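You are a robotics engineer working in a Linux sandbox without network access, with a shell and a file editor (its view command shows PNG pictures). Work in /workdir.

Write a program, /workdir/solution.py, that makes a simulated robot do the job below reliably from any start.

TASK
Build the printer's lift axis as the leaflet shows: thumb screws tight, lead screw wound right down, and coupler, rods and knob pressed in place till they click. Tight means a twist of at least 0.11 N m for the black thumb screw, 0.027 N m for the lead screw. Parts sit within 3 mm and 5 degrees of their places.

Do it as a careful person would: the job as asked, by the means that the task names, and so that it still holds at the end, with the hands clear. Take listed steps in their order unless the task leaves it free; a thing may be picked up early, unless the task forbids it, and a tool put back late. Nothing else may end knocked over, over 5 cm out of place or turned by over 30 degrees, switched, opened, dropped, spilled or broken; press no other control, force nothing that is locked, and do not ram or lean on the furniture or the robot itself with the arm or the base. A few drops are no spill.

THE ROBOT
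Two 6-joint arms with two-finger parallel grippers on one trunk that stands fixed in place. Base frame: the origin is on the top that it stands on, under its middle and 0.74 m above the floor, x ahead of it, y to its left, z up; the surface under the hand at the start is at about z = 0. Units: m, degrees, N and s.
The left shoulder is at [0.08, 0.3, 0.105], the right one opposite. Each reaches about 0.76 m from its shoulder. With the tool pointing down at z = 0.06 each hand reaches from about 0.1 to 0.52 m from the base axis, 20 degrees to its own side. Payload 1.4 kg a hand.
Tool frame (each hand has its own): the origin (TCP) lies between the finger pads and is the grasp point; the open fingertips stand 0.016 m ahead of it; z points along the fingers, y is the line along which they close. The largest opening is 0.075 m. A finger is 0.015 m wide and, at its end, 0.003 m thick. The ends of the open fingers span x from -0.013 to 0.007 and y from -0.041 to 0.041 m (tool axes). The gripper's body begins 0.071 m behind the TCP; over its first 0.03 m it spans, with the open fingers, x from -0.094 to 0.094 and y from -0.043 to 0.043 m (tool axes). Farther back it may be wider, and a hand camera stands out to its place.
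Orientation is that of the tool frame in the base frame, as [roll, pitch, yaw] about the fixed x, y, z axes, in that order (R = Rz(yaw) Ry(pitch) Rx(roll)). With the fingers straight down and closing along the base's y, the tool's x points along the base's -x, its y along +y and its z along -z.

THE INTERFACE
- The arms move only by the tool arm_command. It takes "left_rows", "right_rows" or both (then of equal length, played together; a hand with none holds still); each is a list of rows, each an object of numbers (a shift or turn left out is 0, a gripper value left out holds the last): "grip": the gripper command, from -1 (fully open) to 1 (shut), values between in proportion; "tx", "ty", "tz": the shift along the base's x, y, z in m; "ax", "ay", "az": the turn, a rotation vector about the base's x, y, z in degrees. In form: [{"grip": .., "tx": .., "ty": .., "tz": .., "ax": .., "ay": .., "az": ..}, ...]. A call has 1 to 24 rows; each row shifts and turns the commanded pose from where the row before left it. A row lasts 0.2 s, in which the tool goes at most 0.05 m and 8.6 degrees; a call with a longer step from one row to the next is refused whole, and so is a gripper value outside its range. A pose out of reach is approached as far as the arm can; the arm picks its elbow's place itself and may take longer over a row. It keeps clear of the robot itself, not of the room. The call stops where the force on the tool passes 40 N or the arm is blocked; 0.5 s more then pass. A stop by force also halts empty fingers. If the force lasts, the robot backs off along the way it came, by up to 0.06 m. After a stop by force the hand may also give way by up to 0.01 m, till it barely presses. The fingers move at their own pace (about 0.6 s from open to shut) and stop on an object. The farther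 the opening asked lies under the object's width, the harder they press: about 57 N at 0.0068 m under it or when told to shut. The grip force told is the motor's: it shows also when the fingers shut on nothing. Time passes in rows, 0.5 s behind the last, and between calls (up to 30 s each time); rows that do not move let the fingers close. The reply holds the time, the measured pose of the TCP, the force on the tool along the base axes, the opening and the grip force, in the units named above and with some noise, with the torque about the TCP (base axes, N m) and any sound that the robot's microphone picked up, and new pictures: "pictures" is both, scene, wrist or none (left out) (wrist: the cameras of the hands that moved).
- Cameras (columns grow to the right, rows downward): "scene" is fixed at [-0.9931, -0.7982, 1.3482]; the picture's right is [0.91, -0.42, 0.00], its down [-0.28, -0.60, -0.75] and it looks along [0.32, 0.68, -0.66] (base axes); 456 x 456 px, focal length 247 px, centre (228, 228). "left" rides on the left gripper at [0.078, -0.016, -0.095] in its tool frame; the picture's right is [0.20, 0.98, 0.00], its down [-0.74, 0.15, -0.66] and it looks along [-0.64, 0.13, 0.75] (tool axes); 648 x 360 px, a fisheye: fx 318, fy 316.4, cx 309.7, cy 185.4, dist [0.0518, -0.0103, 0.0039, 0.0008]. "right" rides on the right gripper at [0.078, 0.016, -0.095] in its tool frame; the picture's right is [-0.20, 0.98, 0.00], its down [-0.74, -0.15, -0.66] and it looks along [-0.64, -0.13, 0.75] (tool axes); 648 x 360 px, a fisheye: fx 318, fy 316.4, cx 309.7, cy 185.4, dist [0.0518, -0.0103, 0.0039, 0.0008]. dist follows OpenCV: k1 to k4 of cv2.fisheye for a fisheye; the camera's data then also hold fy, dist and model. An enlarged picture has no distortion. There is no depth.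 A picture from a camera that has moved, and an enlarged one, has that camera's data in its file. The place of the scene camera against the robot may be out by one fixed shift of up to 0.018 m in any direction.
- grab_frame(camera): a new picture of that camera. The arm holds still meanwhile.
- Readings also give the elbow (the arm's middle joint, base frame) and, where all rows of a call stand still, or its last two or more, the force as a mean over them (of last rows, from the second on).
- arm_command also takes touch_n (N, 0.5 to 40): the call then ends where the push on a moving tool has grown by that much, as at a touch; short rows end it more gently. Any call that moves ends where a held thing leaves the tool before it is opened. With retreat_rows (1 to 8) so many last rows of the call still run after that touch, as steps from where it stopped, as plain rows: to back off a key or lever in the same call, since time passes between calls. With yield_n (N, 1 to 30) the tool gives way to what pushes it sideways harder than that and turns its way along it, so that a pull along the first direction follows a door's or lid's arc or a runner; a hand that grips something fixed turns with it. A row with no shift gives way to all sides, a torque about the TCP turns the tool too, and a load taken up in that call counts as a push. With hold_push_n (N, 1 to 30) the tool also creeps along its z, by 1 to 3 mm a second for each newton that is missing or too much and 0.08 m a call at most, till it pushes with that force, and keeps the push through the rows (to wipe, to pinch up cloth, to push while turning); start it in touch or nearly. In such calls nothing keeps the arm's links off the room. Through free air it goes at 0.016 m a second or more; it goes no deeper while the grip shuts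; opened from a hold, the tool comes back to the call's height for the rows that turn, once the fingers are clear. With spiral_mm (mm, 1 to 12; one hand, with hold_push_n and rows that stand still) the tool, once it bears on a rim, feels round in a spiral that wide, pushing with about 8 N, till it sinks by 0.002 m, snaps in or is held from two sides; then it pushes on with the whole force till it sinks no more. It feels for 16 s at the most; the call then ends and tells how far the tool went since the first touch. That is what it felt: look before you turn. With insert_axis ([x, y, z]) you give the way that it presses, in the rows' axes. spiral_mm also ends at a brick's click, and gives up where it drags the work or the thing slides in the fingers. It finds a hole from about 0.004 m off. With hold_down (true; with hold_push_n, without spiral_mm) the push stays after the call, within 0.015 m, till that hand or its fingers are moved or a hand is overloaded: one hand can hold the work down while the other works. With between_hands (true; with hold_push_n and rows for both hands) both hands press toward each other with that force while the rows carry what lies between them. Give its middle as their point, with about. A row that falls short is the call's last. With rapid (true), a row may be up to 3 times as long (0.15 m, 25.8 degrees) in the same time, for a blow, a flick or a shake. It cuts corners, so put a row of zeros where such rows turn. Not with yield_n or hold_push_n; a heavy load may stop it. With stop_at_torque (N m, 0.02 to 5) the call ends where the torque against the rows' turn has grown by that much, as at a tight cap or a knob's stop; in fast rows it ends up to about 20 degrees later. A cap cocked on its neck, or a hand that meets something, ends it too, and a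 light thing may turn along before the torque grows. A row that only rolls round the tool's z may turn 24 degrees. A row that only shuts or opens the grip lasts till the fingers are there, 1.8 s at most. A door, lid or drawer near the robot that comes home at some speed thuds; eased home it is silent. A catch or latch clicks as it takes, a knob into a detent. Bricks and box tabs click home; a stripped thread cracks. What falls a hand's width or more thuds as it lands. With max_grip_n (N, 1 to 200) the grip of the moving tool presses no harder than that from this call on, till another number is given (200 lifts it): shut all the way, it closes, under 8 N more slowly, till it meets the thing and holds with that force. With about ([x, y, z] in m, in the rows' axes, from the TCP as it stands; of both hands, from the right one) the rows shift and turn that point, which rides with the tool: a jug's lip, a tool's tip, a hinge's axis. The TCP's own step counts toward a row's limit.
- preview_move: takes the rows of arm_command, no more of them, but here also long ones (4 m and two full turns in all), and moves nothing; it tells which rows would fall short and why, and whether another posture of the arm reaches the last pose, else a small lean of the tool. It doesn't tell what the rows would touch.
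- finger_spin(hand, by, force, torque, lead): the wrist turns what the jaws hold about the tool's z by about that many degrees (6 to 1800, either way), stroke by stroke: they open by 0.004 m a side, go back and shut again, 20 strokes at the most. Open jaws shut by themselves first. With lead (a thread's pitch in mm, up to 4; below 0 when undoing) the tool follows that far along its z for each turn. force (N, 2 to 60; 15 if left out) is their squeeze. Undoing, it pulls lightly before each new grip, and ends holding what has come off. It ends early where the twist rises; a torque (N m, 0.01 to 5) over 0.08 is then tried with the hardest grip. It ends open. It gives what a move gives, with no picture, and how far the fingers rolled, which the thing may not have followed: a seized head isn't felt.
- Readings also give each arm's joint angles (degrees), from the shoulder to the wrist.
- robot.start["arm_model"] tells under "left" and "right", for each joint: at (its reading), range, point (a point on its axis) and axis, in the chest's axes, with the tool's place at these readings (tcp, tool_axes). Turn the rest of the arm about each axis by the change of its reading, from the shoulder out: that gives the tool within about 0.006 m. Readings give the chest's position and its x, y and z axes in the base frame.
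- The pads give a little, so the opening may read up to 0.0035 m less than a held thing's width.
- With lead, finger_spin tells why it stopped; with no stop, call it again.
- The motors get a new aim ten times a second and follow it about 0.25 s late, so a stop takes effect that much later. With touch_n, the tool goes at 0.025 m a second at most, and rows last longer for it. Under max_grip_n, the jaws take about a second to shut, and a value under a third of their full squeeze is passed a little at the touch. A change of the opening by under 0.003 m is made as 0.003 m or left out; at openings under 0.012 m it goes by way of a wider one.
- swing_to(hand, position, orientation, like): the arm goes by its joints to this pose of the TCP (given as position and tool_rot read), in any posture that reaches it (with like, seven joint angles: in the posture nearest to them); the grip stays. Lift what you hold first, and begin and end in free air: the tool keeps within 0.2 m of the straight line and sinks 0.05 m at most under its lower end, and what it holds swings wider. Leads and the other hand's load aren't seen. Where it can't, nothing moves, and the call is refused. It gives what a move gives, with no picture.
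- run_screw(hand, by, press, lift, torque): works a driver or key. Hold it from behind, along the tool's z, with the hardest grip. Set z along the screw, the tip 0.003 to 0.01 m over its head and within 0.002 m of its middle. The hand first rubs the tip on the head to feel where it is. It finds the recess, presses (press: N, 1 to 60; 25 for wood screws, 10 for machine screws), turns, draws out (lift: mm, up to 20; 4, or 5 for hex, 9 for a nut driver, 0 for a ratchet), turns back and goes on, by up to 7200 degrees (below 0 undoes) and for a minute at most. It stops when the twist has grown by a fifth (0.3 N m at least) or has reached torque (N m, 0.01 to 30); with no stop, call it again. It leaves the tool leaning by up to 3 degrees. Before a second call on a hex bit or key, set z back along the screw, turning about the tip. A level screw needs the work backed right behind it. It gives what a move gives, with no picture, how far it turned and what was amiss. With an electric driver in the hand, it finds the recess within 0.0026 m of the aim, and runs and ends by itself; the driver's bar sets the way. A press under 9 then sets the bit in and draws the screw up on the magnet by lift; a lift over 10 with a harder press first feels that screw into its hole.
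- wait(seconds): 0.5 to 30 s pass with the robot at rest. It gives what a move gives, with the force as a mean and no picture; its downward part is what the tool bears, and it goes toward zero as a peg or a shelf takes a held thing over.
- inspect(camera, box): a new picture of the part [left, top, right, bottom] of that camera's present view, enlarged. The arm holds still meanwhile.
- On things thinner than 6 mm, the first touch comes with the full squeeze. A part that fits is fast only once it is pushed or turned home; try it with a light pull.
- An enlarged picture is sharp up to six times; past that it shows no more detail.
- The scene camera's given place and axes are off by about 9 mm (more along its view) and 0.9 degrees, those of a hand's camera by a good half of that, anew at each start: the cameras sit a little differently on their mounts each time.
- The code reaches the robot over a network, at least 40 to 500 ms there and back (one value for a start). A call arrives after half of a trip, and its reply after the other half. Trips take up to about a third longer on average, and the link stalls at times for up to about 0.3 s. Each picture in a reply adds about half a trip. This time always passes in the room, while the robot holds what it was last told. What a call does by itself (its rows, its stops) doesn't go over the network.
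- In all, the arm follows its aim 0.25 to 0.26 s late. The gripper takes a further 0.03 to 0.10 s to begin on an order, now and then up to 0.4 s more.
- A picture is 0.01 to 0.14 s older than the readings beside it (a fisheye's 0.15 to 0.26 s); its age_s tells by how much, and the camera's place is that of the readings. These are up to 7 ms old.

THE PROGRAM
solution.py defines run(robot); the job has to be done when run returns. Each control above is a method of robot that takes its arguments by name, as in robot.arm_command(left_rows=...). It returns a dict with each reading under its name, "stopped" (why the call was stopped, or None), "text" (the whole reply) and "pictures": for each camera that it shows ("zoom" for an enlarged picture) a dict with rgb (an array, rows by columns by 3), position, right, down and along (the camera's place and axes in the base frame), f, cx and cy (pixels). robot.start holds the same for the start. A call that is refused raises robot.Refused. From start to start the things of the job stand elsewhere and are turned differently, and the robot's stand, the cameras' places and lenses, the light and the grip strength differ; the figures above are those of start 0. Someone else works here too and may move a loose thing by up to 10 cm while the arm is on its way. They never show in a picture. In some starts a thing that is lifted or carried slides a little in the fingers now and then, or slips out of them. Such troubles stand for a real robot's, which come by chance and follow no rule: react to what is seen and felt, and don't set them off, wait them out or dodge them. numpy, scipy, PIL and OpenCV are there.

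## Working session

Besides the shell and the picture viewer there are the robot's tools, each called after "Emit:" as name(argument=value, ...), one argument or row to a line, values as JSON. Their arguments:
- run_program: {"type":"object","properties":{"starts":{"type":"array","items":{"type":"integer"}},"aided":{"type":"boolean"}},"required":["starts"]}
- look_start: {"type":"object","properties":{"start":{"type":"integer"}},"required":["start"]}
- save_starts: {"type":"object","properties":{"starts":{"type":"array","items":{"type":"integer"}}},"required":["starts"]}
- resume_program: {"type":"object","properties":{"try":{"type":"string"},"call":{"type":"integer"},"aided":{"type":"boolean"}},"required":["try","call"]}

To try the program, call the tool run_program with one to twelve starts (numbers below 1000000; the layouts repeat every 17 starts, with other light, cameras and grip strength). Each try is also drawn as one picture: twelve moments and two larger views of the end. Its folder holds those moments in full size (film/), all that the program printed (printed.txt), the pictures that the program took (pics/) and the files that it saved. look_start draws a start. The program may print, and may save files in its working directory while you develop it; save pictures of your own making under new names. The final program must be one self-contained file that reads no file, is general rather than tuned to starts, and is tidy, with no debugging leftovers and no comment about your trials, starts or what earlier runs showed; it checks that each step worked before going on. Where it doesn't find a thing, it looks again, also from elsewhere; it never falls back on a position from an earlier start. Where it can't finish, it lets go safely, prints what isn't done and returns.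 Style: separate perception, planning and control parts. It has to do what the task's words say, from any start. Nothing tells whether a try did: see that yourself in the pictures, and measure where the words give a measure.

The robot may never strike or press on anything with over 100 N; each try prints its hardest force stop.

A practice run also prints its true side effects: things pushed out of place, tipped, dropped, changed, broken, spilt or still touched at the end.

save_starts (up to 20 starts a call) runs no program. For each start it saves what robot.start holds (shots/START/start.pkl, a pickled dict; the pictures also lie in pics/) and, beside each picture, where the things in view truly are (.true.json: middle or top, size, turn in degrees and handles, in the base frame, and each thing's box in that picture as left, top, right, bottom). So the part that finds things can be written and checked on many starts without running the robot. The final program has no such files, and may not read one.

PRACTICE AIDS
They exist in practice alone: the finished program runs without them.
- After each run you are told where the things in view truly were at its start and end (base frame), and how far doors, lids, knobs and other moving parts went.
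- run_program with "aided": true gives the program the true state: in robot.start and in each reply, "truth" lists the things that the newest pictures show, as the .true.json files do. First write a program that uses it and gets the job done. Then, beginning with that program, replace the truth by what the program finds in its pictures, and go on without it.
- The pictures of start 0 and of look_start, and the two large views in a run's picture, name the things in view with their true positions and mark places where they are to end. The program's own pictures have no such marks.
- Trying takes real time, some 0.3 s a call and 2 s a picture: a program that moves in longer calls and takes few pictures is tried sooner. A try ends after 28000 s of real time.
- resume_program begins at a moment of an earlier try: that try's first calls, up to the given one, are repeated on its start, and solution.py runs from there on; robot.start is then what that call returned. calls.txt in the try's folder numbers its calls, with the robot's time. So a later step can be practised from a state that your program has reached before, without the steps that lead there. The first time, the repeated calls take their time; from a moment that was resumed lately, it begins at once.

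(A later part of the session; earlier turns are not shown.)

Emit:
run_program(
  starts=[160,161,162,163,164,165,166,167],
)

```text
start 160: the program ran to its end; ended at 2387 s after 1458 calls; force stops 0; side effects: none; picture: runs/079_start160/film.png
truly, at the start (base frame, m): axis foot middle [0.175, -0.089, 0.023], turned -66.0 degrees; lift motor middle [0.435, -0.056, 0.03], turned 20.0 degrees; motor strap middle [0.376, 0.054, 0.004], turned -66.0 degrees; stop sleeve middle [0.303, 0.121, 0.03], turned -1.0 degrees; brass bushing middle [0.263, 0.204, 0.012], turned -53.0 degrees; lift carriage middle [0.25, -0.268, 0.01], turned 167.0 degrees; top block middle [0.321, -0.128, 0.009], turned 97.0 degrees; black thumb screw middle [0.383, -0.291, 0.009], turned -85.0 degrees; guide rod middle [0.412, -0.186, 0.09], turned 90.0 degrees; black thumb screw middle [0.489, -0.371, 0.009], turned 136.0 degrees; guide rod middle [0.412, -0.226, 0.09], turned 90.0 degrees; lead screw middle [0.412, -0.273, 0.073], turned 91.0 degrees; jog knob middle [0.259, 0.068, 0.009], turned -60.0 degrees; filament drive wheel middle [0.38, 0.322, 0.009], turned 90.0 degrees; output bearing middle [0.317, 0.322, 0.004], turned 90.0 degrees; gearbox cover middle [0.374, 0.409, 0.007], turned -100.0 degrees
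truly, at the end (base frame, m): axis foot middle [0.176, -0.089, 0.023], turned -65.0 degrees; stop sleeve middle [0.194, -0.127, 0.058], turned -8.0 degrees; brass bushing middle [0.158, -0.051, 0.101], turned -54.0 degrees; stop sleeve middle [0.158, -0.051, 0.058], turned -77.0 degrees; brass bushing middle [0.193, -0.127, 0.101], turned -141.0 degrees; lift carriage middle [0.176, -0.089, 0.098], turned -65.0 degrees; top block middle [0.176, -0.089, 0.175], turned 115.0 degrees; black thumb screw middle [0.204, -0.076, 0.053], turned -76.0 degrees; lead screw middle [0.176, -0.089, 0.138], turned 161.0 degrees; jog knob middle [0.176, -0.089, 0.202], turned -80.0 degrees; output carrier middle [0.247, 0.335, 0.018], turned -105.0 degrees; gearbox cover middle [0.374, 0.409, 0.007], turned -100.0 degrees; filament drive wheel middle [0.38, 0.322, 0.009], turned 90.0 degrees; leaflet middle [0.591, 0.55, 0.133], turned -90.0 degrees
The lift axis is built.

start 161: the program ran to its end; ended at 2288 s after 1383 calls; force stops 0; side effects: none; picture: runs/079_start161/film.png
truly, at the start (base frame, m): axis foot middle [0.288, -0.011, 0.023], turned -166.0 degrees; lift motor middle [0.192, 0.141, 0.03], turned 108.0 degrees; motor strap middle [0.271, 0.264, 0.004], turned -93.0 degrees; stop sleeve middle [0.419, 0.02, 0.03], turned 160.0 degrees; brass bushing middle [0.402, 0.074, 0.012], turned -123.0 degrees; stop sleeve middle [0.133, 0.048, 0.03], turned -66.0 degrees; brass bushing middle [0.233, 0.368, 0.012], turned -93.0 degrees; lift carriage middle [0.144, -0.123, 0.01], turned 7.0 degrees; top block middle [0.258, -0.209, 0.009], turned -66.0 degrees; black thumb screw middle [0.486, -0.252, 0.009], turned -49.0 degrees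; guide rod middle [0.412, -0.036, 0.09], turned 90.0 degrees; black thumb screw middle [0.494, -0.276, 0.009], turned -42.0 degrees; guide rod middle [0.412, -0.078, 0.09], turned 90.0 degrees; shaft coupler middle [0.456, 0.28, 0.01], turned -139.0 degrees; lead screw middle [0.412, -0.12, 0.073], turned 90.0 degrees; jog knob middle [0.314, 0.139, 0.009], turned 86.0 degrees
truly, at the end (base frame, m): axis foot middle [0.287, -0.011, 0.023], turned -166.0 degrees; lift motor middle [0.287, -0.012, 0.038], turned 104.0 degrees; motor strap middle [0.287, -0.011, 0.05], turned -166.0 degrees; stop sleeve middle [0.246, -0.021, 0.058], turned 114.0 degrees; lift carriage middle [0.287, -0.012, 0.098], turned 14.0 degrees; top block middle [0.287, -0.011, 0.175], turned 14.0 degrees; guide rod middle [0.328, -0.001, 0.093], turned 60.0 degrees; shaft coupler middle [0.287, -0.012, 0.069], turned -155.0 degrees; lead screw middle [0.287, -0.012, 0.138], turned 90.0 degrees; jog knob middle [0.287, -0.012, 0.202], turned 85.0 degrees; output carrier middle [0.247, 0.485, 0.018], turned -105.0 degrees; ring gear middle [0.264, 0.576, 0.015], turned -82.0 degrees; filament drive wheel middle [0.38, 0.472, 0.009], turned 90.0 degrees; gearbox cover middle [0.374, 0.559, 0.007], turned -100.0 degrees; planet carrier middle [0.247, 0.815, 0.014], turned -70.0 degrees
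The lift axis is built.

start 162: the program ran to its end; ended at 2401 s after 1507 calls; force stops 0; side effects: none; picture: runs/079_start162/film.png
truly, at the start (base frame, m): axis foot middle [0.357, -0.237, 0.023], turned 177.0 degrees; lift motor middle [0.095, -0.144, 0.03], turned -49.0 degrees; motor strap middle [0.233, -0.143, 0.004], turned -107.0 degrees; brass bushing middle [0.253, -0.419, 0.012], turned -76.0 degrees; brass bushing middle [0.32, -0.138, 0.012], turned 38.0 degrees; lift carriage middle [0.136, -0.465, 0.01], turned 106.0 degrees; top block middle [0.303, -0.553, 0.009], turned -121.0 degrees; black thumb screw middle [0.358, -0.442, 0.009], turned -110.0 degrees; guide rod middle [0.412, -0.336, 0.09], turned 90.0 degrees; guide rod middle [0.412, -0.378, 0.09], turned 90.0 degrees; lead screw middle [0.412, -0.42, 0.073], turned 90.0 degrees; jog knob middle [0.44, -0.034, 0.009], turned -128.0 degrees; gearbox cover middle [0.374, 0.259, 0.007], turned -100.0 degrees; filament drive wheel middle [0.38, 0.172, 0.009], turned 90.0 degrees; ring gear middle [0.264, 0.276, 0.015], turned -82.0 degrees; output bearing middle [0.317, 0.172, 0.004], turned 90.0 degrees
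truly, at the end (base frame, m): axis foot middle [0.356, -0.237, 0.023], turned 177.0 degrees; lift motor middle [0.357, -0.238, 0.038], turned -3.0 degrees; motor strap middle [0.356, -0.237, 0.05], turned -4.0 degrees; stop sleeve middle [0.399, -0.24, 0.058], turned 141.0 degrees; brass bushing middle [0.315, -0.235, 0.101], turned -22.0 degrees; stop sleeve middle [0.314, -0.235, 0.058], turned -99.0 degrees; brass bushing middle [0.398, -0.24, 0.101], turned 23.0 degrees; lift carriage middle [0.357, -0.237, 0.098], turned 177.0 degrees; top block middle [0.356, -0.237, 0.175], turned -3.0 degrees; black thumb screw middle [0.355, -0.268, 0.053], turned -70.0 degrees; guide rod middle [0.398, -0.24, 0.093], turned 57.0 degrees; guide rod middle [0.315, -0.235, 0.093], turned 146.0 degrees; shaft coupler middle [0.357, -0.238, 0.069], turned -160.0 degrees; lead screw middle [0.357, -0.237, 0.138], turned 132.0 degrees; jog knob middle [0.357, -0.237, 0.202], turned -149.0 degrees; planet carrier middle [0.247, 0.515, 0.014], turned -70.0 degrees
The lift axis is built.

start 163: the program ran to its end; ended at 2148 s after 1369 calls; force stops 0; side effects: none; picture: runs/079_start163/film.png
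truly, at the start (base frame, m): axis foot middle [0.245, -0.085, 0.023], turned -101.0 degrees; stop sleeve middle [0.432, -0.326, 0.03], turned -118.0 degrees; stop sleeve middle [0.365, -0.042, 0.03], turned -116.0 degrees; lift carriage middle [0.262, -0.354, 0.01], turned -31.0 degrees; top block middle [0.224, -0.233, 0.009], turned -163.0 degrees; black thumb screw middle [0.418, -0.24, 0.009], turned -160.0 degrees; guide rod middle [0.362, -0.136, 0.09], turned 90.0 degrees; black thumb screw middle [0.38, -0.375, 0.009], turned -90.0 degrees; guide rod middle [0.362, -0.178, 0.09], turned 90.0 degrees; shaft coupler middle [0.333, 0.055, 0.01], turned -90.0 degrees; lead screw middle [0.362, -0.22, 0.073], turned 90.0 degrees; jog knob middle [0.258, 0.119, 0.009], turned -17.0 degrees; filament drive wheel middle [0.33, 0.372, 0.009], turned 90.0 degrees; output bearing middle [0.267, 0.372, 0.004], turned 90.0 degrees; gearbox cover middle [0.324, 0.459, 0.007], turned -100.0 degrees; ring gear middle [0.214, 0.476, 0.015], turned -82.0 degrees
truly, at the end (base frame, m): axis foot middle [0.245, -0.086, 0.023], turned -103.0 degrees; lift motor middle [0.245, -0.087, 0.038], turned 167.0 degrees; motor strap middle [0.245, -0.086, 0.05], turned -104.0 degrees; stop sleeve middle [0.235, -0.127, 0.058], turned -97.0 degrees; brass bushing middle [0.254, -0.045, 0.101], turned 66.0 degrees; brass bushing middle [0.235, -0.127, 0.101], turned -68.0 degrees; lift carriage middle [0.245, -0.086, 0.098], turned 77.0 degrees; top block middle [0.245, -0.086, 0.175], turned -103.0 degrees; guide rod middle [0.235, -0.127, 0.093], turned 122.0 degrees; lead screw middle [0.245, -0.086, 0.138], turned 123.0 degrees; jog knob middle [0.245, -0.086, 0.202], turned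 -30.0 degrees; ring gear middle [0.214, 0.476, 0.015], turned -82.0 degrees; output carrier middle [0.197, 0.385, 0.018], turned -105.0 degrees; gearbox cover middle [0.324, 0.459, 0.007], turned -100.0 degrees; filament drive wheel middle [0.33, 0.372, 0.009], turned 90.0 degrees; planet carrier middle [0.197, 0.715, 0.014], turned -70.0 degrees
The lift axis is built.

start 164: the program ran to its end; ended at 2704 s after 1513 calls; force stops 0; side effects: none; picture: runs/079_start164/film.png
truly, at the start (base frame, m): axis foot middle [0.261, -0.092, 0.023], turned 83.0 degrees; lift motor middle [0.342, 0.259, 0.03], turned -55.0 degrees; stop sleeve middle [0.319, 0.199, 0.03], turned -137.0 degrees; lift carriage middle [0.503, -0.237, 0.01], turned -139.0 degrees; top block middle [0.028, -0.138, 0.009], turned -161.0 degrees; black thumb screw middle [0.362, -0.212, 0.026], turned 90.0 degrees; guide rod middle [0.362, -0.086, 0.09], turned 90.0 degrees; black thumb screw middle [0.362, -0.254, 0.026], turned 90.0 degrees; guide rod middle [0.362, -0.128, 0.09], turned 90.0 degrees; shaft coupler middle [0.234, 0.32, 0.01], turned 137.0 degrees; lead screw middle [0.362, -0.17, 0.073], turned 90.0 degrees; jog knob middle [0.277, 0.096, 0.009], turned -143.0 degrees; filament drive wheel middle [0.33, 0.422, 0.009], turned 90.0 degrees; output bearing middle [0.267, 0.422, 0.004], turned 90.0 degrees; leaflet middle [0.554, 0.121, 0.133], turned -88.0 degrees; gearbox cover middle [0.324, 0.509, 0.007], turned -100.0 degrees
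truly, at the end (base frame, m): axis foot middle [0.26, -0.093, 0.023], turned 83.0 degrees; lift motor middle [0.26, -0.093, 0.038], turned -97.0 degrees; motor strap middle [0.26, -0.093, 0.05], turned -97.0 degrees; stop sleeve middle [0.255, -0.135, 0.058], turned -163.0 degrees; brass bushing middle [0.265, -0.051, 0.101], turned -116.0 degrees; stop sleeve middle [0.265, -0.051, 0.058], turned 160.0 degrees; brass bushing middle [0.255, -0.135, 0.101], turned 13.0 degrees; top block middle [0.26, -0.093, 0.175], turned 83.0 degrees; lead screw middle [0.26, -0.093, 0.138], turned 100.0 degrees; jog knob middle [0.26, -0.093, 0.202], turned -150.0 degrees; output carrier middle [0.197, 0.435, 0.018], turned -105.0 degrees; ring gear middle [0.214, 0.526, 0.015], turned -82.0 degrees; filament drive wheel middle [0.33, 0.422, 0.009], turned 90.0 degrees; gearbox cover middle [0.324, 0.509, 0.007], turned -100.0 degrees; planet carrier middle [0.197, 0.765, 0.014], turned -70.0 degrees; leaflet middle [0.541, 0.65, 0.133], turned -90.0 degrees
The lift axis is built.

start 165: the program ran to its end; ended at 1914 s after 1229 calls; force stops 0; side effects: none; picture: runs/079_start165/film.png
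truly, at the start (base frame, m): axis foot middle [0.292, -0.062, 0.023], turned -71.0 degrees; lift motor middle [0.427, -0.01, 0.03], turned 23.0 degrees; motor strap middle [0.223, 0.102, 0.004], turned -78.0 degrees; stop sleeve middle [0.334, 0.166, 0.03], turned 111.0 degrees; stop sleeve middle [0.408, 0.241, 0.03], turned 136.0 degrees; brass bushing middle [0.263, 0.207, 0.012], turned 90.0 degrees; lift carriage middle [0.249, -0.215, 0.01], turned 137.0 degrees; top block middle [0.26, -0.348, 0.009], turned 64.0 degrees; black thumb screw middle [0.453, -0.262, 0.009], turned 38.0 degrees; guide rod middle [0.412, -0.136, 0.09], turned 90.0 degrees; black thumb screw middle [0.445, -0.309, 0.009], turned 90.0 degrees; guide rod middle [0.412, -0.178, 0.09], turned 90.0 degrees; shaft coupler middle [0.312, 0.073, 0.01], turned 65.0 degrees; lead screw middle [0.412, -0.22, 0.073], turned 90.0 degrees; jog knob middle [0.319, 0.119, 0.009], turned 175.0 degrees; filament drive wheel middle [0.38, 0.372, 0.009], turned 90.0 degrees
truly, at the end (base frame, m): axis foot middle [0.292, -0.062, 0.023], turned -71.0 degrees; stop sleeve middle [0.306, -0.102, 0.058], turned 85.0 degrees; brass bushing middle [0.306, -0.102, 0.101], turned -14.0 degrees; stop sleeve middle [0.278, -0.022, 0.058], turned -129.0 degrees; brass bushing middle [0.278, -0.022, 0.101], turned 86.0 degrees; lift carriage middle [0.292, -0.062, 0.098], turned 109.0 degrees; top block middle [0.292, -0.062, 0.175], turned -71.0 degrees; guide rod middle [0.306, -0.102, 0.093], turned 109.0 degrees; lead screw middle [0.292, -0.062, 0.138], turned 124.0 degrees; jog knob middle [0.292, -0.062, 0.202], turned 179.0 degrees; ring gear middle [0.264, 0.476, 0.015], turned -82.0 degrees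; output bearing middle [0.317, 0.372, 0.004], turned 90.0 degrees; gearbox cover middle [0.374, 0.459, 0.007], turned -100.0 degrees; filament drive wheel middle [0.38, 0.372, 0.009], turned 90.0 degrees; planet carrier middle [0.247, 0.715, 0.014], turned -70.0 degrees; leaflet middle [0.591, 0.6, 0.133], turned -90.0 degrees
The lift axis is built.

start 166: the program ran to its end; ended at 2131 s after 1346 calls; force stops 0; side effects: none; picture: runs/079_start166/film.png
truly, at the start (base frame, m): axis foot middle [0.242, -0.028, 0.023], turned 42.0 degrees; lift motor middle [0.19, 0.231, 0.03], turned 179.0 degrees; stop sleeve middle [0.474, -0.125, 0.03], turned 88.0 degrees; brass bushing middle [0.255, -0.248, 0.012], turned -172.0 degrees; stop sleeve middle [0.264, -0.156, 0.03], turned -161.0 degrees; brass bushing middle [0.392, 0.201, 0.012], turned 0.0 degrees; lift carriage middle [0.21, -0.329, 0.01], turned 4.0 degrees; top block middle [0.341, -0.332, 0.009], turned 74.0 degrees; black thumb screw middle [0.293, -0.209, 0.009], turned -23.0 degrees; guide rod middle [0.412, -0.136, 0.09], turned 90.0 degrees; black thumb screw middle [0.481, -0.367, 0.009], turned -179.0 degrees; guide rod middle [0.412, -0.178, 0.09], turned 90.0 degrees; shaft coupler middle [0.436, -0.005, 0.01], turned -72.0 degrees; lead screw middle [0.412, -0.22, 0.073], turned 90.0 degrees; jog knob middle [0.287, 0.144, 0.009], turned 97.0 degrees; filament drive wheel middle [0.38, 0.372, 0.009], turned 90.0 degrees
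truly, at the end (base frame, m): axis foot middle [0.242, -0.026, 0.023], turned 40.0 degrees; motor strap middle [0.242, -0.026, 0.05], turned 40.0 degrees; brass bushing middle [0.274, 0.001, 0.101], turned -39.0 degrees; lift carriage middle [0.242, -0.026, 0.098], turned 40.0 degrees; top block middle [0.242, -0.027, 0.175], turned 40.0 degrees; lead screw middle [0.242, -0.026, 0.138], turned 131.0 degrees; jog knob middle [0.242, -0.026, 0.202], turned 91.0 degrees; ring gear middle [0.264, 0.476, 0.015], turned -82.0 degrees; output bearing middle [0.317, 0.372, 0.004], turned 90.0 degrees; gearbox cover middle [0.374, 0.459, 0.007], turned -100.0 degrees; filament drive wheel middle [0.38, 0.372, 0.009], turned 90.0 degrees; planet carrier middle [0.247, 0.715, 0.014], turned -70.0 degrees
The lift axis is built.

start 167: the program ran to its end; ended at 2443 s after 1366 calls; force stops 0; side effects: none; picture: runs/079_start167/film.png
truly, at the start (base frame, m): axis foot middle [0.308, -0.264, 0.023], turned 26.0 degrees; lift motor middle [0.29, 0.095, 0.03], turned -24.0 degrees; motor strap middle [0.263, 0.177, 0.004], turned -89.0 degrees; brass bushing middle [0.357, 0.17, 0.012], turned 96.0 degrees; brass bushing middle [0.376, 0.268, 0.012], turned 160.0 degrees; lift carriage middle [0.424, 0.05, 0.01], turned -178.0 degrees; top block middle [0.224, 0.012, 0.009], turned 172.0 degrees; black thumb screw middle [0.373, -0.157, 0.009], turned 63.0 degrees; guide rod middle [0.412, -0.036, 0.09], turned 90.0 degrees; black thumb screw middle [0.458, -0.191, 0.009], turned -91.0 degrees; guide rod middle [0.412, -0.078, 0.09], turned 90.0 degrees; lead screw middle [0.412, -0.12, 0.073], turned 90.0 degrees; jog knob middle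 [0.422, 0.35, 0.009], turned 91.0 degrees; filament drive wheel middle [0.38, 0.472, 0.009], turned 90.0 degrees; output bearing middle [0.317, 0.472, 0.004], turned 90.0 degrees; output carrier middle [0.247, 0.485, 0.018], turned -105.0 degrees
truly, at the end (base frame, m): axis foot middle [0.309, -0.264, 0.023], turned 26.0 degrees; lift motor middle [0.309, -0.264, 0.038], turned 26.0 degrees; motor strap middle [0.309, -0.264, 0.05], turned -154.0 degrees; brass bushing middle [0.346, -0.245, 0.101], turned 41.0 degrees; stop sleeve middle [0.271, -0.282, 0.058], turned 179.0 degrees; brass bushing middle [0.271, -0.283, 0.101], turned 76.0 degrees; lift carriage middle [0.309, -0.264, 0.098], turned -153.0 degrees; top block middle [0.309, -0.264, 0.175], turned -154.0 degrees; black thumb screw middle [0.295, -0.236, 0.053], turned -114.0 degrees; guide rod middle [0.346, -0.245, 0.093], turned 25.0 degrees; black thumb screw middle [0.323, -0.291, 0.053], turned -35.0 degrees; guide rod middle [0.271, -0.282, 0.093], turned 42.0 degrees; lead screw middle [0.309, -0.264, 0.138], turned 57.0 degrees; jog knob middle [0.309, -0.264, 0.202], turned 103.0 degrees
The lift axis is built.
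```

```bash
cd /workdir/runs; for s in 160 161 162 163 164 165 166 167; do echo "== $s"; cat 079_start$s/printed.txt | cut -c1-200; done; ls 079_start160
```

```text
== 160
The lift axis is built.
== 161
The lift axis is built.
== 162
The lift axis is built.
== 163
The lift axis is built.
== 164
The lift axis is built.
== 165
The lift axis is built.
== 166
The lift axis is built.
== 167
The lift axis is built.
calls.txt
film
film.png
pics
printed.txt
solution.py
```

View /workdir/runs/079_start164/film.png

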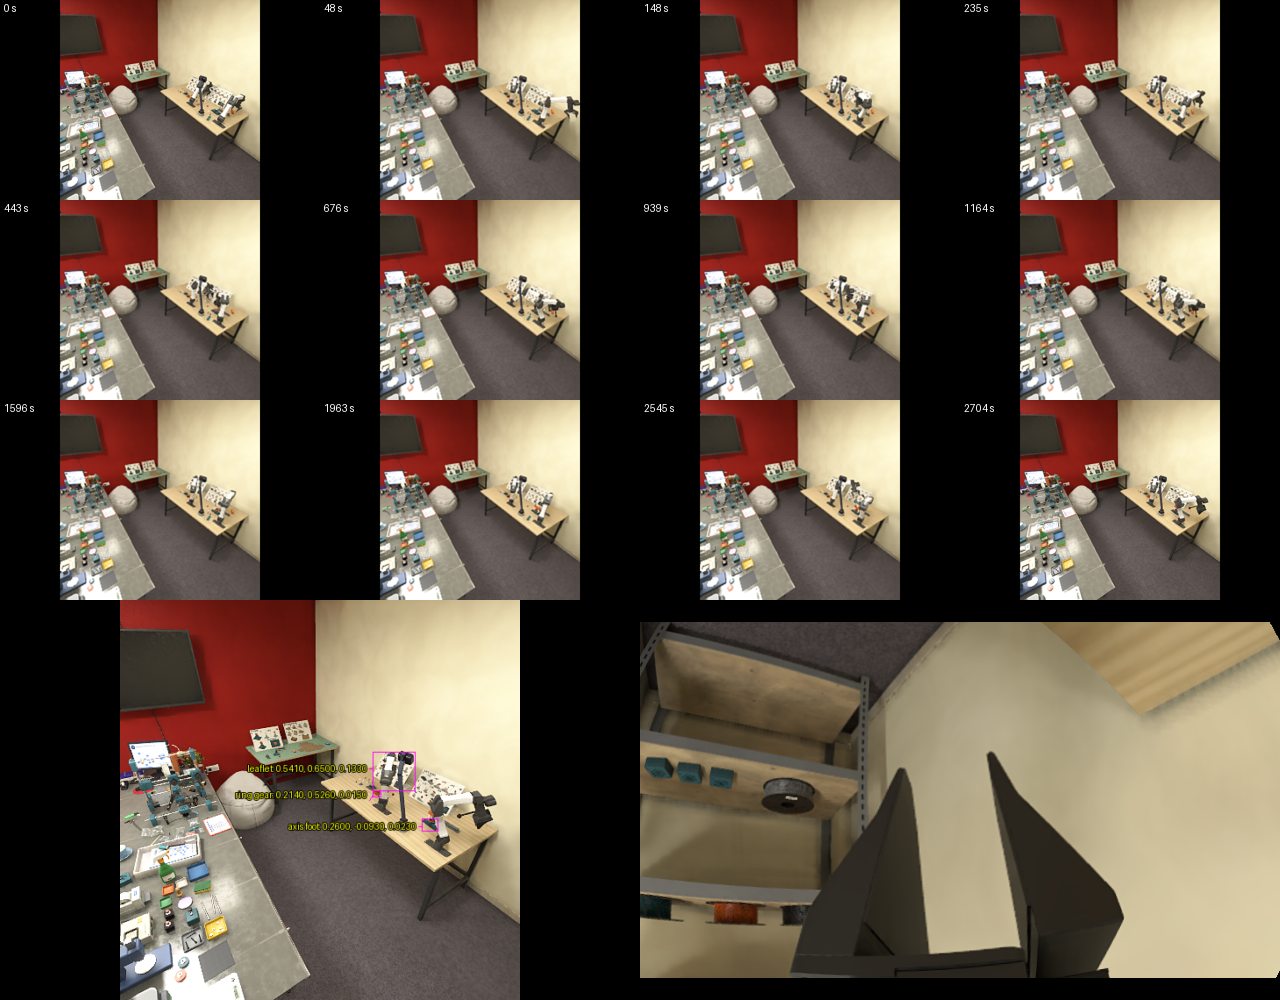

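```bash
cd /workdir/runs && head -5 079_start160/calls.txt | cut -c1-250; grep -n "finger_spin" 079_start160/calls.txt | cut -c1-260 | head -30; ls 079_start160/pics | wc -l; du -sh 079_start160
```

```text
1 1.2 s arm_command
2 3.0 s arm_command
3 4.7 s arm_command
4 5.9 s arm_command
5 7.6 s arm_command
776
192M	079_start160
```

```bash
cd /workdir/dev/src && cat j_job.py j_find.py
```

```text
# ======================================================================================
# The job
# ======================================================================================

TRIES = 14
MISHAPS = (Setback, ArithmeticError, AttributeError, LookupError, TypeError, ValueError)


class Job:
    """The steps of the leaflet, each checked and tried again after a setback."""

    def __init__(self, robot):
        self.belief = Belief()
        self.link = Link(robot, self.belief)
        self.eyes, self.planner = Eyes(self.link, self.belief), Planner(self.link, self.belief)
        self.hands = Hands(self.link, self.belief, self.eyes, self.planner)
        self.finder = Finder(self.hands)
        self.cameras, self.clicked, self.lost = [], set(), []
        self.steps = [('survey the table', self.finder.survey), ('catch what rolls from the stand', self.catch_rolling),
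                      ('find the loose parts', self.finder.take_stock), ('catch what rolls', self.catch_rolling),
                      ('turn the foot into reach', self.ready_foot)]
        for name in SEATS:
            self.steps.append((f'fit the {name}', self.fit, name))
            if name == 'screw 2':
                self.steps += [('run screw 1 in', self.tighten, 'screw 1', 1), ('tighten screw 2', self.tighten, 'screw 2', 3),
                               ('tighten screw 1', self.tighten, 'screw 1', 3)]
            if name == 'bushing 2':
                self.steps.append(('seat the bushings', self.seat_bushings, 'bushing 1', 'bushing 2'))
            if name == 'lead screw':
                self.steps.append(('wind the lead screw down', self.wind_down, name))

    def run(self):
        try:
            while self.steps:
                TRACE('step', title=self.steps[0][0], job=self)
                self.persist(*self.steps[0][1:])
                self.steps.pop(0)
            print('The lift axis is built.')
        except MISHAPS as mishap:
            print(f'Stopped, as {mishap}. Not done:', ', '.join(step[0] for step in self.steps))
        self.withdraw()

    # ---- Setbacks

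    def persist(self, action, *arguments):
        mishap, self.belief.unlucky = None, {hand: [] for hand in HANDS}
        for attempt in range(TRIES):
            try:
                if mishap:
                    self.recover(mishap, attempt)
                return action(*arguments)
            except MISHAPS as new:
                mishap = new
                TRACE('mishap', error=new)
                for hand in HANDS:
                    self.belief.unlucky[hand].append(self.belief.true_joints(hand))
        raise mishap

    def recover(self, mishap, attempt):
        """Finds what has been dropped or moved, and sets a part down whose grasp does not serve."""
        for hand in HANDS:
            self.hands.arms[hand].find_aim()
            name = self.hands.dropped(hand)
            if name:
                self.note_fall(name)
                self.hands.open_to(hand, self.hands.hold[hand].width + SPARE_TO_LEAVE)
        for hand in HANDS:
            self.free_long_part(hand)
        if isinstance(mishap, Missing):
            self.lost.append(mishap.name)
        while self.lost:
            self.finder.refind(self.lost[0])
            self.lost = [name for name in self.lost if name != self.lost[0]]
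        if isinstance(mishap, BadGrasp) or attempt % 3 == 0:
            for hand in HANDS:
                self.set_down(hand)

    def free_long_part(self, hand):
        """A long part may slide far without leaving the fingers; if it has slid into a hole, it is let go there."""
        name = self.belief.held_by(hand)
        if name and is_long(name):
            self.hands.review(hand, name)
            seat = self.planner.hole_under(name)
            TRACE('review', name=name, pinch=apply(inverse(self.belief.local[name]), PINCH), tilt=180 - lean_of(self.belief.local[name]), at=self.belief.pose(name)[:3, 3], hole=seat and seat.parent)
            if seat:
                Fitting(self.hands, hand, name, seat, in_place=True).release()

    def note_fall(self, name):
        """A part that slips out right above its seat is first looked for there."""
        self.lost.append(name)
        if name in SEATS:
            seat, pose = SEATS[name], self.belief.relative('foot', name)[0]
            if norm((pose - seat.pose)[:2, 3]) < 0.006:
                self.belief.put(name, 'foot', moved(seat.pose, seat.rest * Z), spread([0.7, 0.7, 2], 1))

    def set_down(self, hand):
        name = self.belief.held_by(hand)
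        if name:
            seat = self.planner.boldly(self.planner.refuge, hand, name, self.hands.hold[hand])
            if seat is None:
                raise Setback(f'there is no place to set the {name} down')
            self.put(hand, name, seat)

    def withdraw(self):
        """Empties the hands and takes them clear of the work."""
        for action, hand in itertools.product((self.set_down, self.hands.park), HANDS):
            try:
                self.hands.arms[hand].find_aim()
                self.hands.dropped(hand)
                action(hand)
            except MISHAPS as mishap:
                print(f'The {hand} hand is not clear, as {mishap}.')

    # ---- Steps

    def catch_rolling(self):
        """Brings the parts that roll to rest, first the one that is farthest from the shoulders."""
        if self.finder.rolling and self.finder.shots:
            self.finder.map_clutter()
        away = {name: min(norm(self.belief.pose(name)[:3, 3] - shoulder(hand)) for hand in HANDS) for name in self.finder.rolling}
        for name in sorted(away, key=away.get, reverse=True):
            self.persist(self.bring_to_rest, name)

    def bring_to_rest(self, name):
        if self.belief.parent[name] in HANDS:
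            return self.set_down(self.belief.parent[name])
        self.finder.anticipate(name)
        move = self.planner.boldly(self.planner.removal, name)
        TRACE('move', name=name, hand=move and move.hand, cost=move and move.cost, at=self.belief.pose(name)[:3, 3], relay=move and move.seat.pose[:3, 3].round(3).tolist())
        if move:
            self.hands.take(name, move)
            self.put(move.hand, name, move.seat)

    def ready_foot(self):
        """Shifts and turns the foot a little where the hands could not reach all seats."""
        hand = self.belief.parent['foot']
        if hand in HANDS:
            self.set_down(hand)
        if not self.finder.sight('foot'):
            raise Missing('foot')
        for hand in HANDS:
            self.finder.calibrate(hand, 8)
        site, takes = self.planner.foot_site(), self.planner.takes('foot', self.belief.pose('foot'), hold_of('foot'))
        move = site is not None and self.planner.direct('foot', takes, Seat(site, parent='base'))
        TRACE('site', site=site is not None and (site[:2, 3].round(3), round(yaw_of(site))), move=move and move.cost)
        if move:
            self.hands.take('foot', move)
            self.put(move.hand, 'foot', move.seat)
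            if not self.finder.sight('foot'):
                raise Missing('foot')

    def fit(self, name):
        seat = SEATS[name]
        if name not in self.belief.local:
            raise Missing(name)
        if kind_of(name) == 'screw' and not self.sits('strap'):
            self.straighten_strap()
        if not self.sits(name):
            self.clicked.discard(name)
            self.put(self.fetch(name), name, seat)
            self.check(name)
        if seat.push and name not in self.clicked:
            self.work_on(name)
            self.check(name)
            if name not in self.clicked:
                raise Setback(f'the {name} does not click')

    def straighten_strap(self):
        """Slides back the strap, which a screw may drag while it lies loose, and looks at the screws that stand in it."""
        for hand in HANDS:
            self.set_down(hand)
        if self.belief.parent['strap'] == 'foot':
            self.work_on('strap')
            self.check('strap')
        self.fit('strap')
        for name in ('screw 1', 'screw 2'):
            if self.belief.parent.get(name) == 'foot':
                self.check(name)

    def sits(self, name):
        """Whether a part lies on its seat as it should before it is pressed or wound."""
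        if self.belief.parent[name] != 'foot':
            return False
        off, angle = self.planner.misfit(name)
        if name == 'strap' and self.belief.setbacks() < 5:
            return norm(off) < 0.002 and angle < 2.5
        loose = name not in self.clicked and SEATS[name].rest > 0
        low_enough = -0.004 < off[2] < 0.003 + SEATS[name].rest * loose
        return low_enough and norm(off[:2]) < 0.003 + 0.004 * loose and angle < 4 + 3 * loose

    def check(self, name):
        if kind_of(name) == 'screw':
            self.check('strap')
        seen = (kind_of(name) == 'bushing' and self.has_sunk(name) or self.eyes.track(self.cameras, name, seated_doubts(name))
                or self.finder.sight(name, seated_doubts(name)))
        TRACE('check', name=name, seen=seen, off=self.planner.misfit(name)[0] * 1e3, angle=self.planner.misfit(name)[1])
        if not seen:
            raise Missing(name)
        if name == 'coupler' and name not in self.clicked:
            self.finder.tell_ends(name)
        if not self.sits(name):
            raise Setback(f'the {name} does not sit in its place')

    def has_sunk(self, name):
        """Whether a part is seen right down in its seat."""
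        before = self.belief.snapshot()
        self.belief.put(name, 'foot', SEATS[name].pose, spread(0.8, [1, 1, 0.01]))
        if self.eyes.track(self.cameras, name, seated_doubts(name)[:1]):
            return True
        self.belief.go_back(before)
        return False

    def fetch(self, name):
        """Gets a part into a hand that can bring it to its seat; gives that hand."""
        for _ in range(4):
            if self.belief.parent[name] in HANDS:
                return self.belief.parent[name]
            self.finder.anticipate(name)
            move = self.planner.boldly(self.planner.handier, name)
            part, move = (name, move) if move else self.planner.clearing(name) or (name, None)
            if move is None:
                self.belief.shyness = {part: gap / 2 for part, gap in self.belief.shyness.items()}
                for near in (name, 'foot'):
                    self.finder.thin_clutter(self.finder.look_over(self.belief.pose(near)[:3, 3] * [1, 1, 0]))
                raise Missing(name)
            TRACE('move', name=part, hand=move.hand, cost=move.cost, tilt=180 - lean_of(move.grasp), pinch=apply(move.grasp, PINCH), relay=move.seat is not SEATS[name] and move.seat.pose[:3, 3].round(3).tolist())
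            neighbours = self.planner.neighbours(part, self.belief.pose(part))
            self.hands.take(part, move)
            if move.seat is not SEATS[name]:
                self.put(move.hand, part, move.seat)
                self.mind(other for other in neighbours if other != name)
        raise Setback(f'the {name} does not come into a good grasp')

    def mind(self, names):
        """Sees to those of some parts that may have been set rolling."""
        for name in names:
            if can_roll(name, self.belief.pose(name)):
                self.finder.refind(name)
        self.catch_rolling()

    def put(self, hand, name, seat):
        fitting = Fitting(self.hands, hand, name, seat)
        fitting.arrive()
        fitting.lower()
        self.finish(fitting)

    def work_on(self, name):
        """Takes hold of a part on its seat, to press or stir it."""
        move = self.planner.boldly(self.planner.pressing, name, SEATS[name])
        if move is None:
            raise Setback(f'no hand can take hold of the {name}')
        TRACE('pressing', name=name, hand=move.hand, cost=move.cost, tilt=180 - lean_of(move.grasp), pinch=apply(move.grasp, PINCH))
        self.hands.grasp(name, move)
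        self.finish(Fitting(self.hands, move.hand, name, SEATS[name], in_place=True), stir=not SEATS[name].push)

    def finish(self, fitting, stir=False):
        try:
            if stir:
                fitting.stir()
            if fitting.seat.push:
                fitting.press()
        finally:
            if fitting.seat.push and fitting.clicked():
                self.clicked.add(fitting.name)
            self.cameras = fitting.cameras
            fitting.release()

    def tighten(self, name, stops):
        self.fit(name)
        with Winding(self.hands, name) as winding:
            winding.till_stopped(stops)
        self.cameras = winding.cameras
        self.belief.loosen(name, spread([0.1, 0.1, 1.5], 0.1))
        self.check(name)
        if winding.height() > 0.003:
            raise Setback(f'the {name} has stopped short of the strap')

    def seat_bushings(self, *names):
        """A bushing that has come to lie on the rim of its hole drops in when the carriage is stirred."""
        for _ in range(3):
            for name in names:
                self.fit(name)
            if all(self.planner.misfit(name)[0][2] < 0.003 for name in names):
                return
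            self.work_on('carriage')
            for name in names:
                self.check(name)
        raise Setback('a bushing does not drop into the carriage')

    def wind_down(self, name):
        self.fit(name)
        allowed = 0.003 if self.planner.misfit(name)[0][2] < 0.003 else 0.0012
        with Winding(self.hands, name) as winding:
            winding.till_slipping()
        if not self.finder.gauge(name, winding.cameras[::-1]):
            raise Setback(f'the thread of the {name} is not to be seen')
        if winding.height() > allowed:
            raise Setback(f'the {name} has stopped short of its place')
        self.belief.put(name, 'foot', SEATS[name].pose, spread(0.3, 0.1))


def run(robot):
    Job(robot).run()


# The parts that lie loose on the table, the larger ones first, and where the stand has a hole to fit each of the others.
LOOSE = ('carriage', 'top block', 'strap', 'motor', 'knob', 'coupler', 'bushing 1', 'bushing 2', 'sleeve 1', 'sleeve 2')
RACKED = {'rod 1': seat_at(84, 0, 5), 'rod 2': seat_at(42, 0, 5), 'lead screw': seat_at(0, 0, 5),
          'screw 1': seat_at(-42, 0, 9.8), 'screw 2': seat_at(-84, 0, 9.8)}
LOOSE_IN_HOLE = spread([0.4, 0.4, 0.6], [1.3, 1.3, 0.01])


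def seated_doubts(name):
    """By how much a part on the foot may lie off its seat: not at all, a little, and more yet if it can be dragged about."""
    return [spread(0.01, 0.01), spread([1.5, 1.5, 8], [3, 3, 4])] + [spread([5, 5, 1.5], [3, 3, 12])] * (name == 'strap')


class Finder:
    """Finds the parts: roughly in wide pictures from several places, then exactly in a close one."""

    def __init__(self, hands):
        self.hands, self.link, self.belief, self.eyes, self.planner = hands, hands.link, hands.belief, hands.eyes, hands.planner
< truncated lines 325-390 >
..., 0.4), (50, 62, 74)) for _ in range(3))):
            self.hands.open_if_free(hand)
            shots.append(self.eyes.shot(hand))
        return shots

    def look_round(self, turned=0):
        """Wide pictures of the whole table from high above it."""
        shots = []
        for hand in HANDS[::-1]:
            self.hands.park(OTHER[hand])
            if not self.sightings[hand]:
                self.eyes.measure_fingers(hand)
            for posture in SURVEY_POSTURES:
                self.hands.assume(hand, posture + [turned, 0, 0, 0, 0, 0])
                self.hands.open_if_free(hand)
                shots.append(self.eyes.shot(hand))
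                if len(self.sightings[hand]) < 8:
                    self.sight_foot(hand, shots[-1].view)
        return shots

    def sight_foot(self, hand, view=None):
        if self.sightings[hand]:
            seen = self.eyes.measure(hand, 'foot', least_support=0.55)
        else:
            seen = self.eyes.spot_foot(hand, view or self.eyes.wide(hand))
        if seen:
            self.sightings[hand].append(self.belief.true_joints(hand))

    def calibrate(self, hand, count):
        """Looks at the foot from postures unlike those so far, till it has been seen so often."""
        target, tried = apply(self.belief.pose('foot'), 0.02 * Z), list(self.sightings[hand])
        while len(self.sightings[hand]) < count and len(tried) < count + 6:
            self.hands.park(OTHER[hand])
            q, cost = self.planner.lookouts(hand, target, (0.2, 0.26, 0.32, 0.39, 0.46), (40, 52, 64, 76), berth=0.0295)
            if not self.hands.take_post(hand, q, cost - (cdist(q, tried).min(1) / 25 if tried else 0)):
                break
            tried.append(self.belief.true_joints(hand))
            self.sight_foot(hand)

    def rests(self, name):
        """The ways a part may lie: one with flat sides lies as it was laid out till it has gone missing."""
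        return resting_poses(name)[:1 if symmetry_of(name) and name not in self.disturbed else None]

    def candidates(self, table, name, near=None, least_merit=0.22):
        """Poses at which the map suggests a part and nothing else is known; parts lie near their kit's foot or stand."""
        racked = name in RACKED and 'stand' in self.belief.local
        if near is None:
            near = (self.belief.pose('stand') @ RACKED[name] if racked else self.belief.pose('foot'))[:3, 3]
        blocks, found, long = TRUNK + self.belief.blocks(name), [], is_long(name)
        for merit, pose in (BarMap(self.belief, table.shots, self.planner.clutter[:1] + TRUNK).candidates(name) if long
                            else table.candidates(name, self.rests(name), least_merit)):
            heart = apply(pose, heart_of(name))
            room = min(block.distance(np.array([[*heart[:2], block.pose[2, 3]]]))[0] for block in blocks)
            if (long or room > 0.004) and self.table_ends[0] < heart[1] < self.table_ends[1]:
                found.append(((1.5 if racked else 0.5) * norm(heart - near) - merit, pose))
        return [pose for _, pose in sorted(found, key=lambda candidate: candidate[0])]

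    def find_among(self, name, poses):
        """Looks closely at the likeliest of some poses; true when the part is found."""
        if any((self.trace_bar if is_long(name) else self.examine)(name, pose) for pose in poses[:3]):
            return True
        self.belief.forget(name)
        return False

    def examine(self, name, pose):
        """Looks for a part at about this pose, from up to two places."""
        heart, tried = apply(pose, heart_of(name)), []
        for _ in range(2):
            self.belief.put(name, 'base', pose, spread(5, 5))
            hand = self.view_of(heart, tried, (0.17, 0.21, 0.26, 0.32) if reach_of(name) < 0.1 else (0.28, 0.34))
            if hand and (self.recognise(hand, name, pose) or self.glance(hand, name, heart)):
                return True
        return False

    def recognise(self, hand, name, pose):
        """Makes sure of a part that is thought to lie at about this pose in a camera's view."""
        yaw = yaw_of(pose) if symmetry_of(name) and lean_of(pose) < 1 else 0.0
        self.belief.put(name, 'base', on_table(*apply(pose, heart_of(name))[:2], yaw), spread([5, 5, 0.3], 0.05))
        before = self.belief.snapshot()
        if self.eyes.identify(hand, name, self.rests(name), 0.72 if kind_of(name) == 'screw' else 0.55):
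            self.note_rolling(hand, name)
            if name != 'coupler' or self.tell_ends(name):
                return True
        else:
            self.belief.go_back(before)
        self.belief.forget(name)
        return False

    def trace_bar(self, name, pose):
        """Makes sure of a long part that is thought to lie or lean at about this pose, from two sides."""
        doubts, tried, seen = [spread([size, size, 2 * size], [size, size, 0.01], heart_of(name)) for size in (0.5, 5)], [], []
        self.belief.put(name, 'base', pose, doubts[1] / 3)
        while len(seen) < 3 and seen.count(True) < 2 and seen.count(False) < 2:
            hand = self.view_of(apply(self.belief.pose(name), heart_of(name)), tried, (0.24, 0.29, 0.34))
            seen.append(hand and self.eyes.track([hand], name, doubts))
        if seen.count(True) == 2:
            self.note_rolling(hand, name)
            return self.tell_ends(name)
        return False

    def note_rolling(self, hand, name):
        """Looks twice at a part that can roll, and notes its speed if it does."""
        self.rolling.pop(name, None)
        places, times = [], []
        for pause in (0.5, 2.5) if can_roll(name, self.belief.pose(name)) else ():
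            self.link.call('wait', seconds=pause)
            if self.eyes.track([hand], name, resting_doubts(name, self.belief.pose(name))[1:]):
                places.append(apply(self.belief.pose(name), heart_of(name)) * [1, 1, 0])
                times.append(self.link.clock())
        TRACE('roll', name=name, way=np.diff(places, axis=0) * 1e3 if places else None, took=np.diff(times))
        if len(places) == 2 and norm(places[1] - places[0]) > 0.001:
            self.rolling[name] = (places[1] - places[0]) / (times[1] - times[0]), times[1]

    def anticipate(self, name):
        """Takes a rolling part to lie where it will be when a hand gets to it."""
        if name in self.rolling:
            speed, seen = self.rolling.pop(name)
            pose = moved(self.belief.pose(name), speed * min(90, self.link.clock() + 15 - seen))
            self.belief.put(name, 'base', pose, resting_doubts(name, pose)[1])

    def glance(self, hand, name, near):
        """Looks round a spot for a part that has rolled or been pushed away from it."""
        self.glances = [*self.glances[-5:], self.eyes.shot(hand)]
        table = TableMap(self.belief, self.glances[-1:], known=self.belief.parts())
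        poses = [pose for pose in self.candidates(table, name, near, 0.4)
                 if 0.008 < norm(apply(pose, heart_of(name)) - near) < 0.2]
        return any(self.recognise(hand, name, pose) for pose in poses[:2])

    def tell_ends(self, name):
        """Tells a part's ends apart by its bores, band or thread; true once that is done."""
        tried = []
        for _ in range(3):
            pose = self.belief.pose(name)
            if is_long(name):
                hand = self.view_of(apply(pose, heart_of(name)), tried, (0.22, 0.27, 0.33))
            else:
                hand = self.view_of(apply(pose, heart_of(name)), tried, (0.15, 0.19, 0.24, 0.3), (22, 32, 42, 54, 70),
                                    pose[:3, 2])
            if hand and self.eyes.track([hand], name, resting_doubts(name, pose)):
                as_thought = self.eyes.ends_as_thought(hand, name)
                if as_thought is False:
                    self.belief.reframe(name, end_for_end(name))
                if as_thought is not None:
                    return True
        return False

    def view_of(self, target, tried, distances, elevations=(42, 54, 66), along=None):
        """Points the handier camera at a spot from a place not yet tried; gives its hand."""
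        for hand in sorted(HANDS, key=lambda hand: norm(target - shoulder(hand))):
            self.hands.park(OTHER[hand])
            q, cost = self.planner.lookouts(hand, target, distances, elevations, tried=tried, along=along)
            if self.hands.take_post(hand, q, cost):
                tried.append(self.belief.pose(camera_of(hand))[:3, 3])
                return hand
        return None

    def empty_stand(self):
        """Finds which parts stand in the stand's holes."""
        if 'stand' not in self.belief.local:
            return
        tried, unsure, room = [], list(RACKED), list(itertools.product((-0.115, 0.115), (-0.025, 0.025), (0, 0.18)))
        for _ in range(3):
            hand = self.view_of(apply(self.belief.pose('stand'), 0.1 * Z), tried, (0.28, 0.33, 0.38), (26, 34, 42),
                                self.belief.pose('stand')[:3, 1])
            stand = hand and self.belief.relative(camera_of(hand), 'stand')[0]
            view = hand and self.eyes.close(hand, apply(stand, room))
            if not view or not self.eyes.measure(hand, 'stand', view):
                continue
            if len(unsure) == len(RACKED):
                self.eyes.orient_stand(hand, view, [RACKED['rod 1'], RACKED['rod 2']])
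            for name in list(unsure):
                self.belief.put(name, 'stand', RACKED[name], LOOSE_IN_HOLE)
                seen = self.eyes.measure(hand, name, view)
                if not seen:
                    self.belief.forget(name)
                if seen or seen is False and kind_of(name) == 'screw':
                    unsure.remove(name)
            if not unsure:
                break

    def sight(self, name, doubts=None):
        """Looks at a part where it should be, from up to three places; gives the hand that saw it, or None."""
        tried, denied = [], 0
        distances = (0.17, 0.21, 0.26, 0.32) if reach_of(name) < 0.08 else (0.26, 0.32, 0.38)
        while len(tried) < 3 and denied < 2:
            pose = self.belief.pose(name)
            hand = self.view_of(apply(pose, heart_of(name)), tried, distances, (22, 34, 46, 58))
            if not hand:
                break
            if self.belief.parent[name] != 'base':
                self.eyes.track([hand], self.belief.parent[name], resting_doubts('foot', np.eye(4)))
            seen = self.eyes.track([hand], name, doubts or resting_doubts(name, pose))
            if seen:
                return hand
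            denied += seen is False
        return None

    def gauge(self, name, cameras):
        """Measures how high the lead screw stands by the end of its thread; true once that is done."""
        tried = []
        for attempt in range(4):
            if attempt:
                cameras = [self.view_of(apply(self.belief.pose(name), THREAD_END * Z), tried, (0.18, 0.23, 0.29), (12, 22, 34))]
            for hand in filter(None, cameras):
                rise = self.eyes.thread_rise(hand, name, -0.016, 0.04) if self.eyes.measure(hand, name) else None
                if rise is not None:
                    self.belief.reframe(name, shift(z=rise))
                    return True
        return False

    def refind(self, name):
        """Finds a part that was missed: where it was, with what it stands in, or elsewhere."""
        parent = self.belief.parent.get(name)
        if parent in ('foot', 'stand') and not self.sight(parent):
            self.search(parent)
        if parent != 'base':
            found = parent and self.sight(name, seated_doubts(name) if parent == 'foot' else None)
        elif apply(self.belief.pose(name), corners_of(shape_of(name)))[:, 2].min() > 0.008:
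            found = False
        else:
            found = self.chase(name) if can_roll(name, self.belief.pose(name)) else self.sight(name)
        if not found:
            self.search(name)

    def chase(self, name):
        """Looks for a part that may have rolled, where it was and round about; true when it is found."""
        pose = self.belief.pose(name)
        try:
            return self.find_among(name, [pose])
        finally:
            if name not in self.belief.local:
                self.belief.put(name, 'base', pose, resting_doubts(name, pose)[-1])

    def search(self, name):
        """Finds a part anew, and with it the parts that it carries."""
        self.disturbed.add(name)
        if name not in self.belief.local:
            return self.scour(name, None, 0.065)
        last = self.belief.pose(name)
        riders = {rider: self.belief.local[rider] for rider in self.belief.parts() if self.belief.parent[rider] == name}
        tallest = max([0.065] + [apply(pose, top_of(rider))[2] for rider, pose in riders.items()])
        for part in (name, *riders):
            self.belief.forget(part)
        try:
            self.scour(name, apply(last, heart_of(name)) * [1, 1, 0], tallest)
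        finally:
            if name in ('foot', 'stand'):
                if name not in self.belief.local:
                    self.belief.put(name, 'base', last, resting_doubts(name, last)[1])
                self.belief.reframe(name, turn(Z, 180 * (self.belief.pose(name)[:3, 0] @ last[:3, 0] < 0)))
            for rider, pose in riders.items():
                self.belief.put(rider, name, pose, LOOSE_IN_HOLE)

    def scour(self, name, last, height):
        """Searches round the place where a part was last, then the whole table; the arms stay above its height."""
        clutter = self.planner.clutter
        try:
            for everywhere in (False, False, True) if last is not None else (True,):
                keep_off = [] if last is None else [Block(shift(*last), (*[0.12 + reach_of(name)] * 2, height), True)]
                if everywhere:
                    self.planner.clutter = clutter + keep_off + [Block(shift(0.3, 0, 0), (1, 1, 0.065))]
                    shots = self.look_round()
                else:
                    self.planner.clutter = clutter + keep_off
                    shots = self.look_over(last)
                self.planner.clutter = clutter + keep_off if height > 0.07 else clutter
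                poses = self.candidates(TableMap(self.belief, shots, known=self.belief.parts()), name, last) if shots else []
                least_gap = -np.inf if last is None else 0.018 if is_long(name) and not everywhere else 0.0
                gap_at = lambda pose: clutter[0].distance(apply(pose, heart_of(name))[None] * [1, 1, 0])[0]
                if self.find_among(name, [pose for pose in poses if gap_at(pose) > least_gap]):
                    if last is None:
                        clutter[0].erase(blocks_of(name, self.belief.pose(name)), 0.02)
                    return
        finally:
            self.planner.clutter = clutter
        raise Setback(f'the {name} is not to be found')
```

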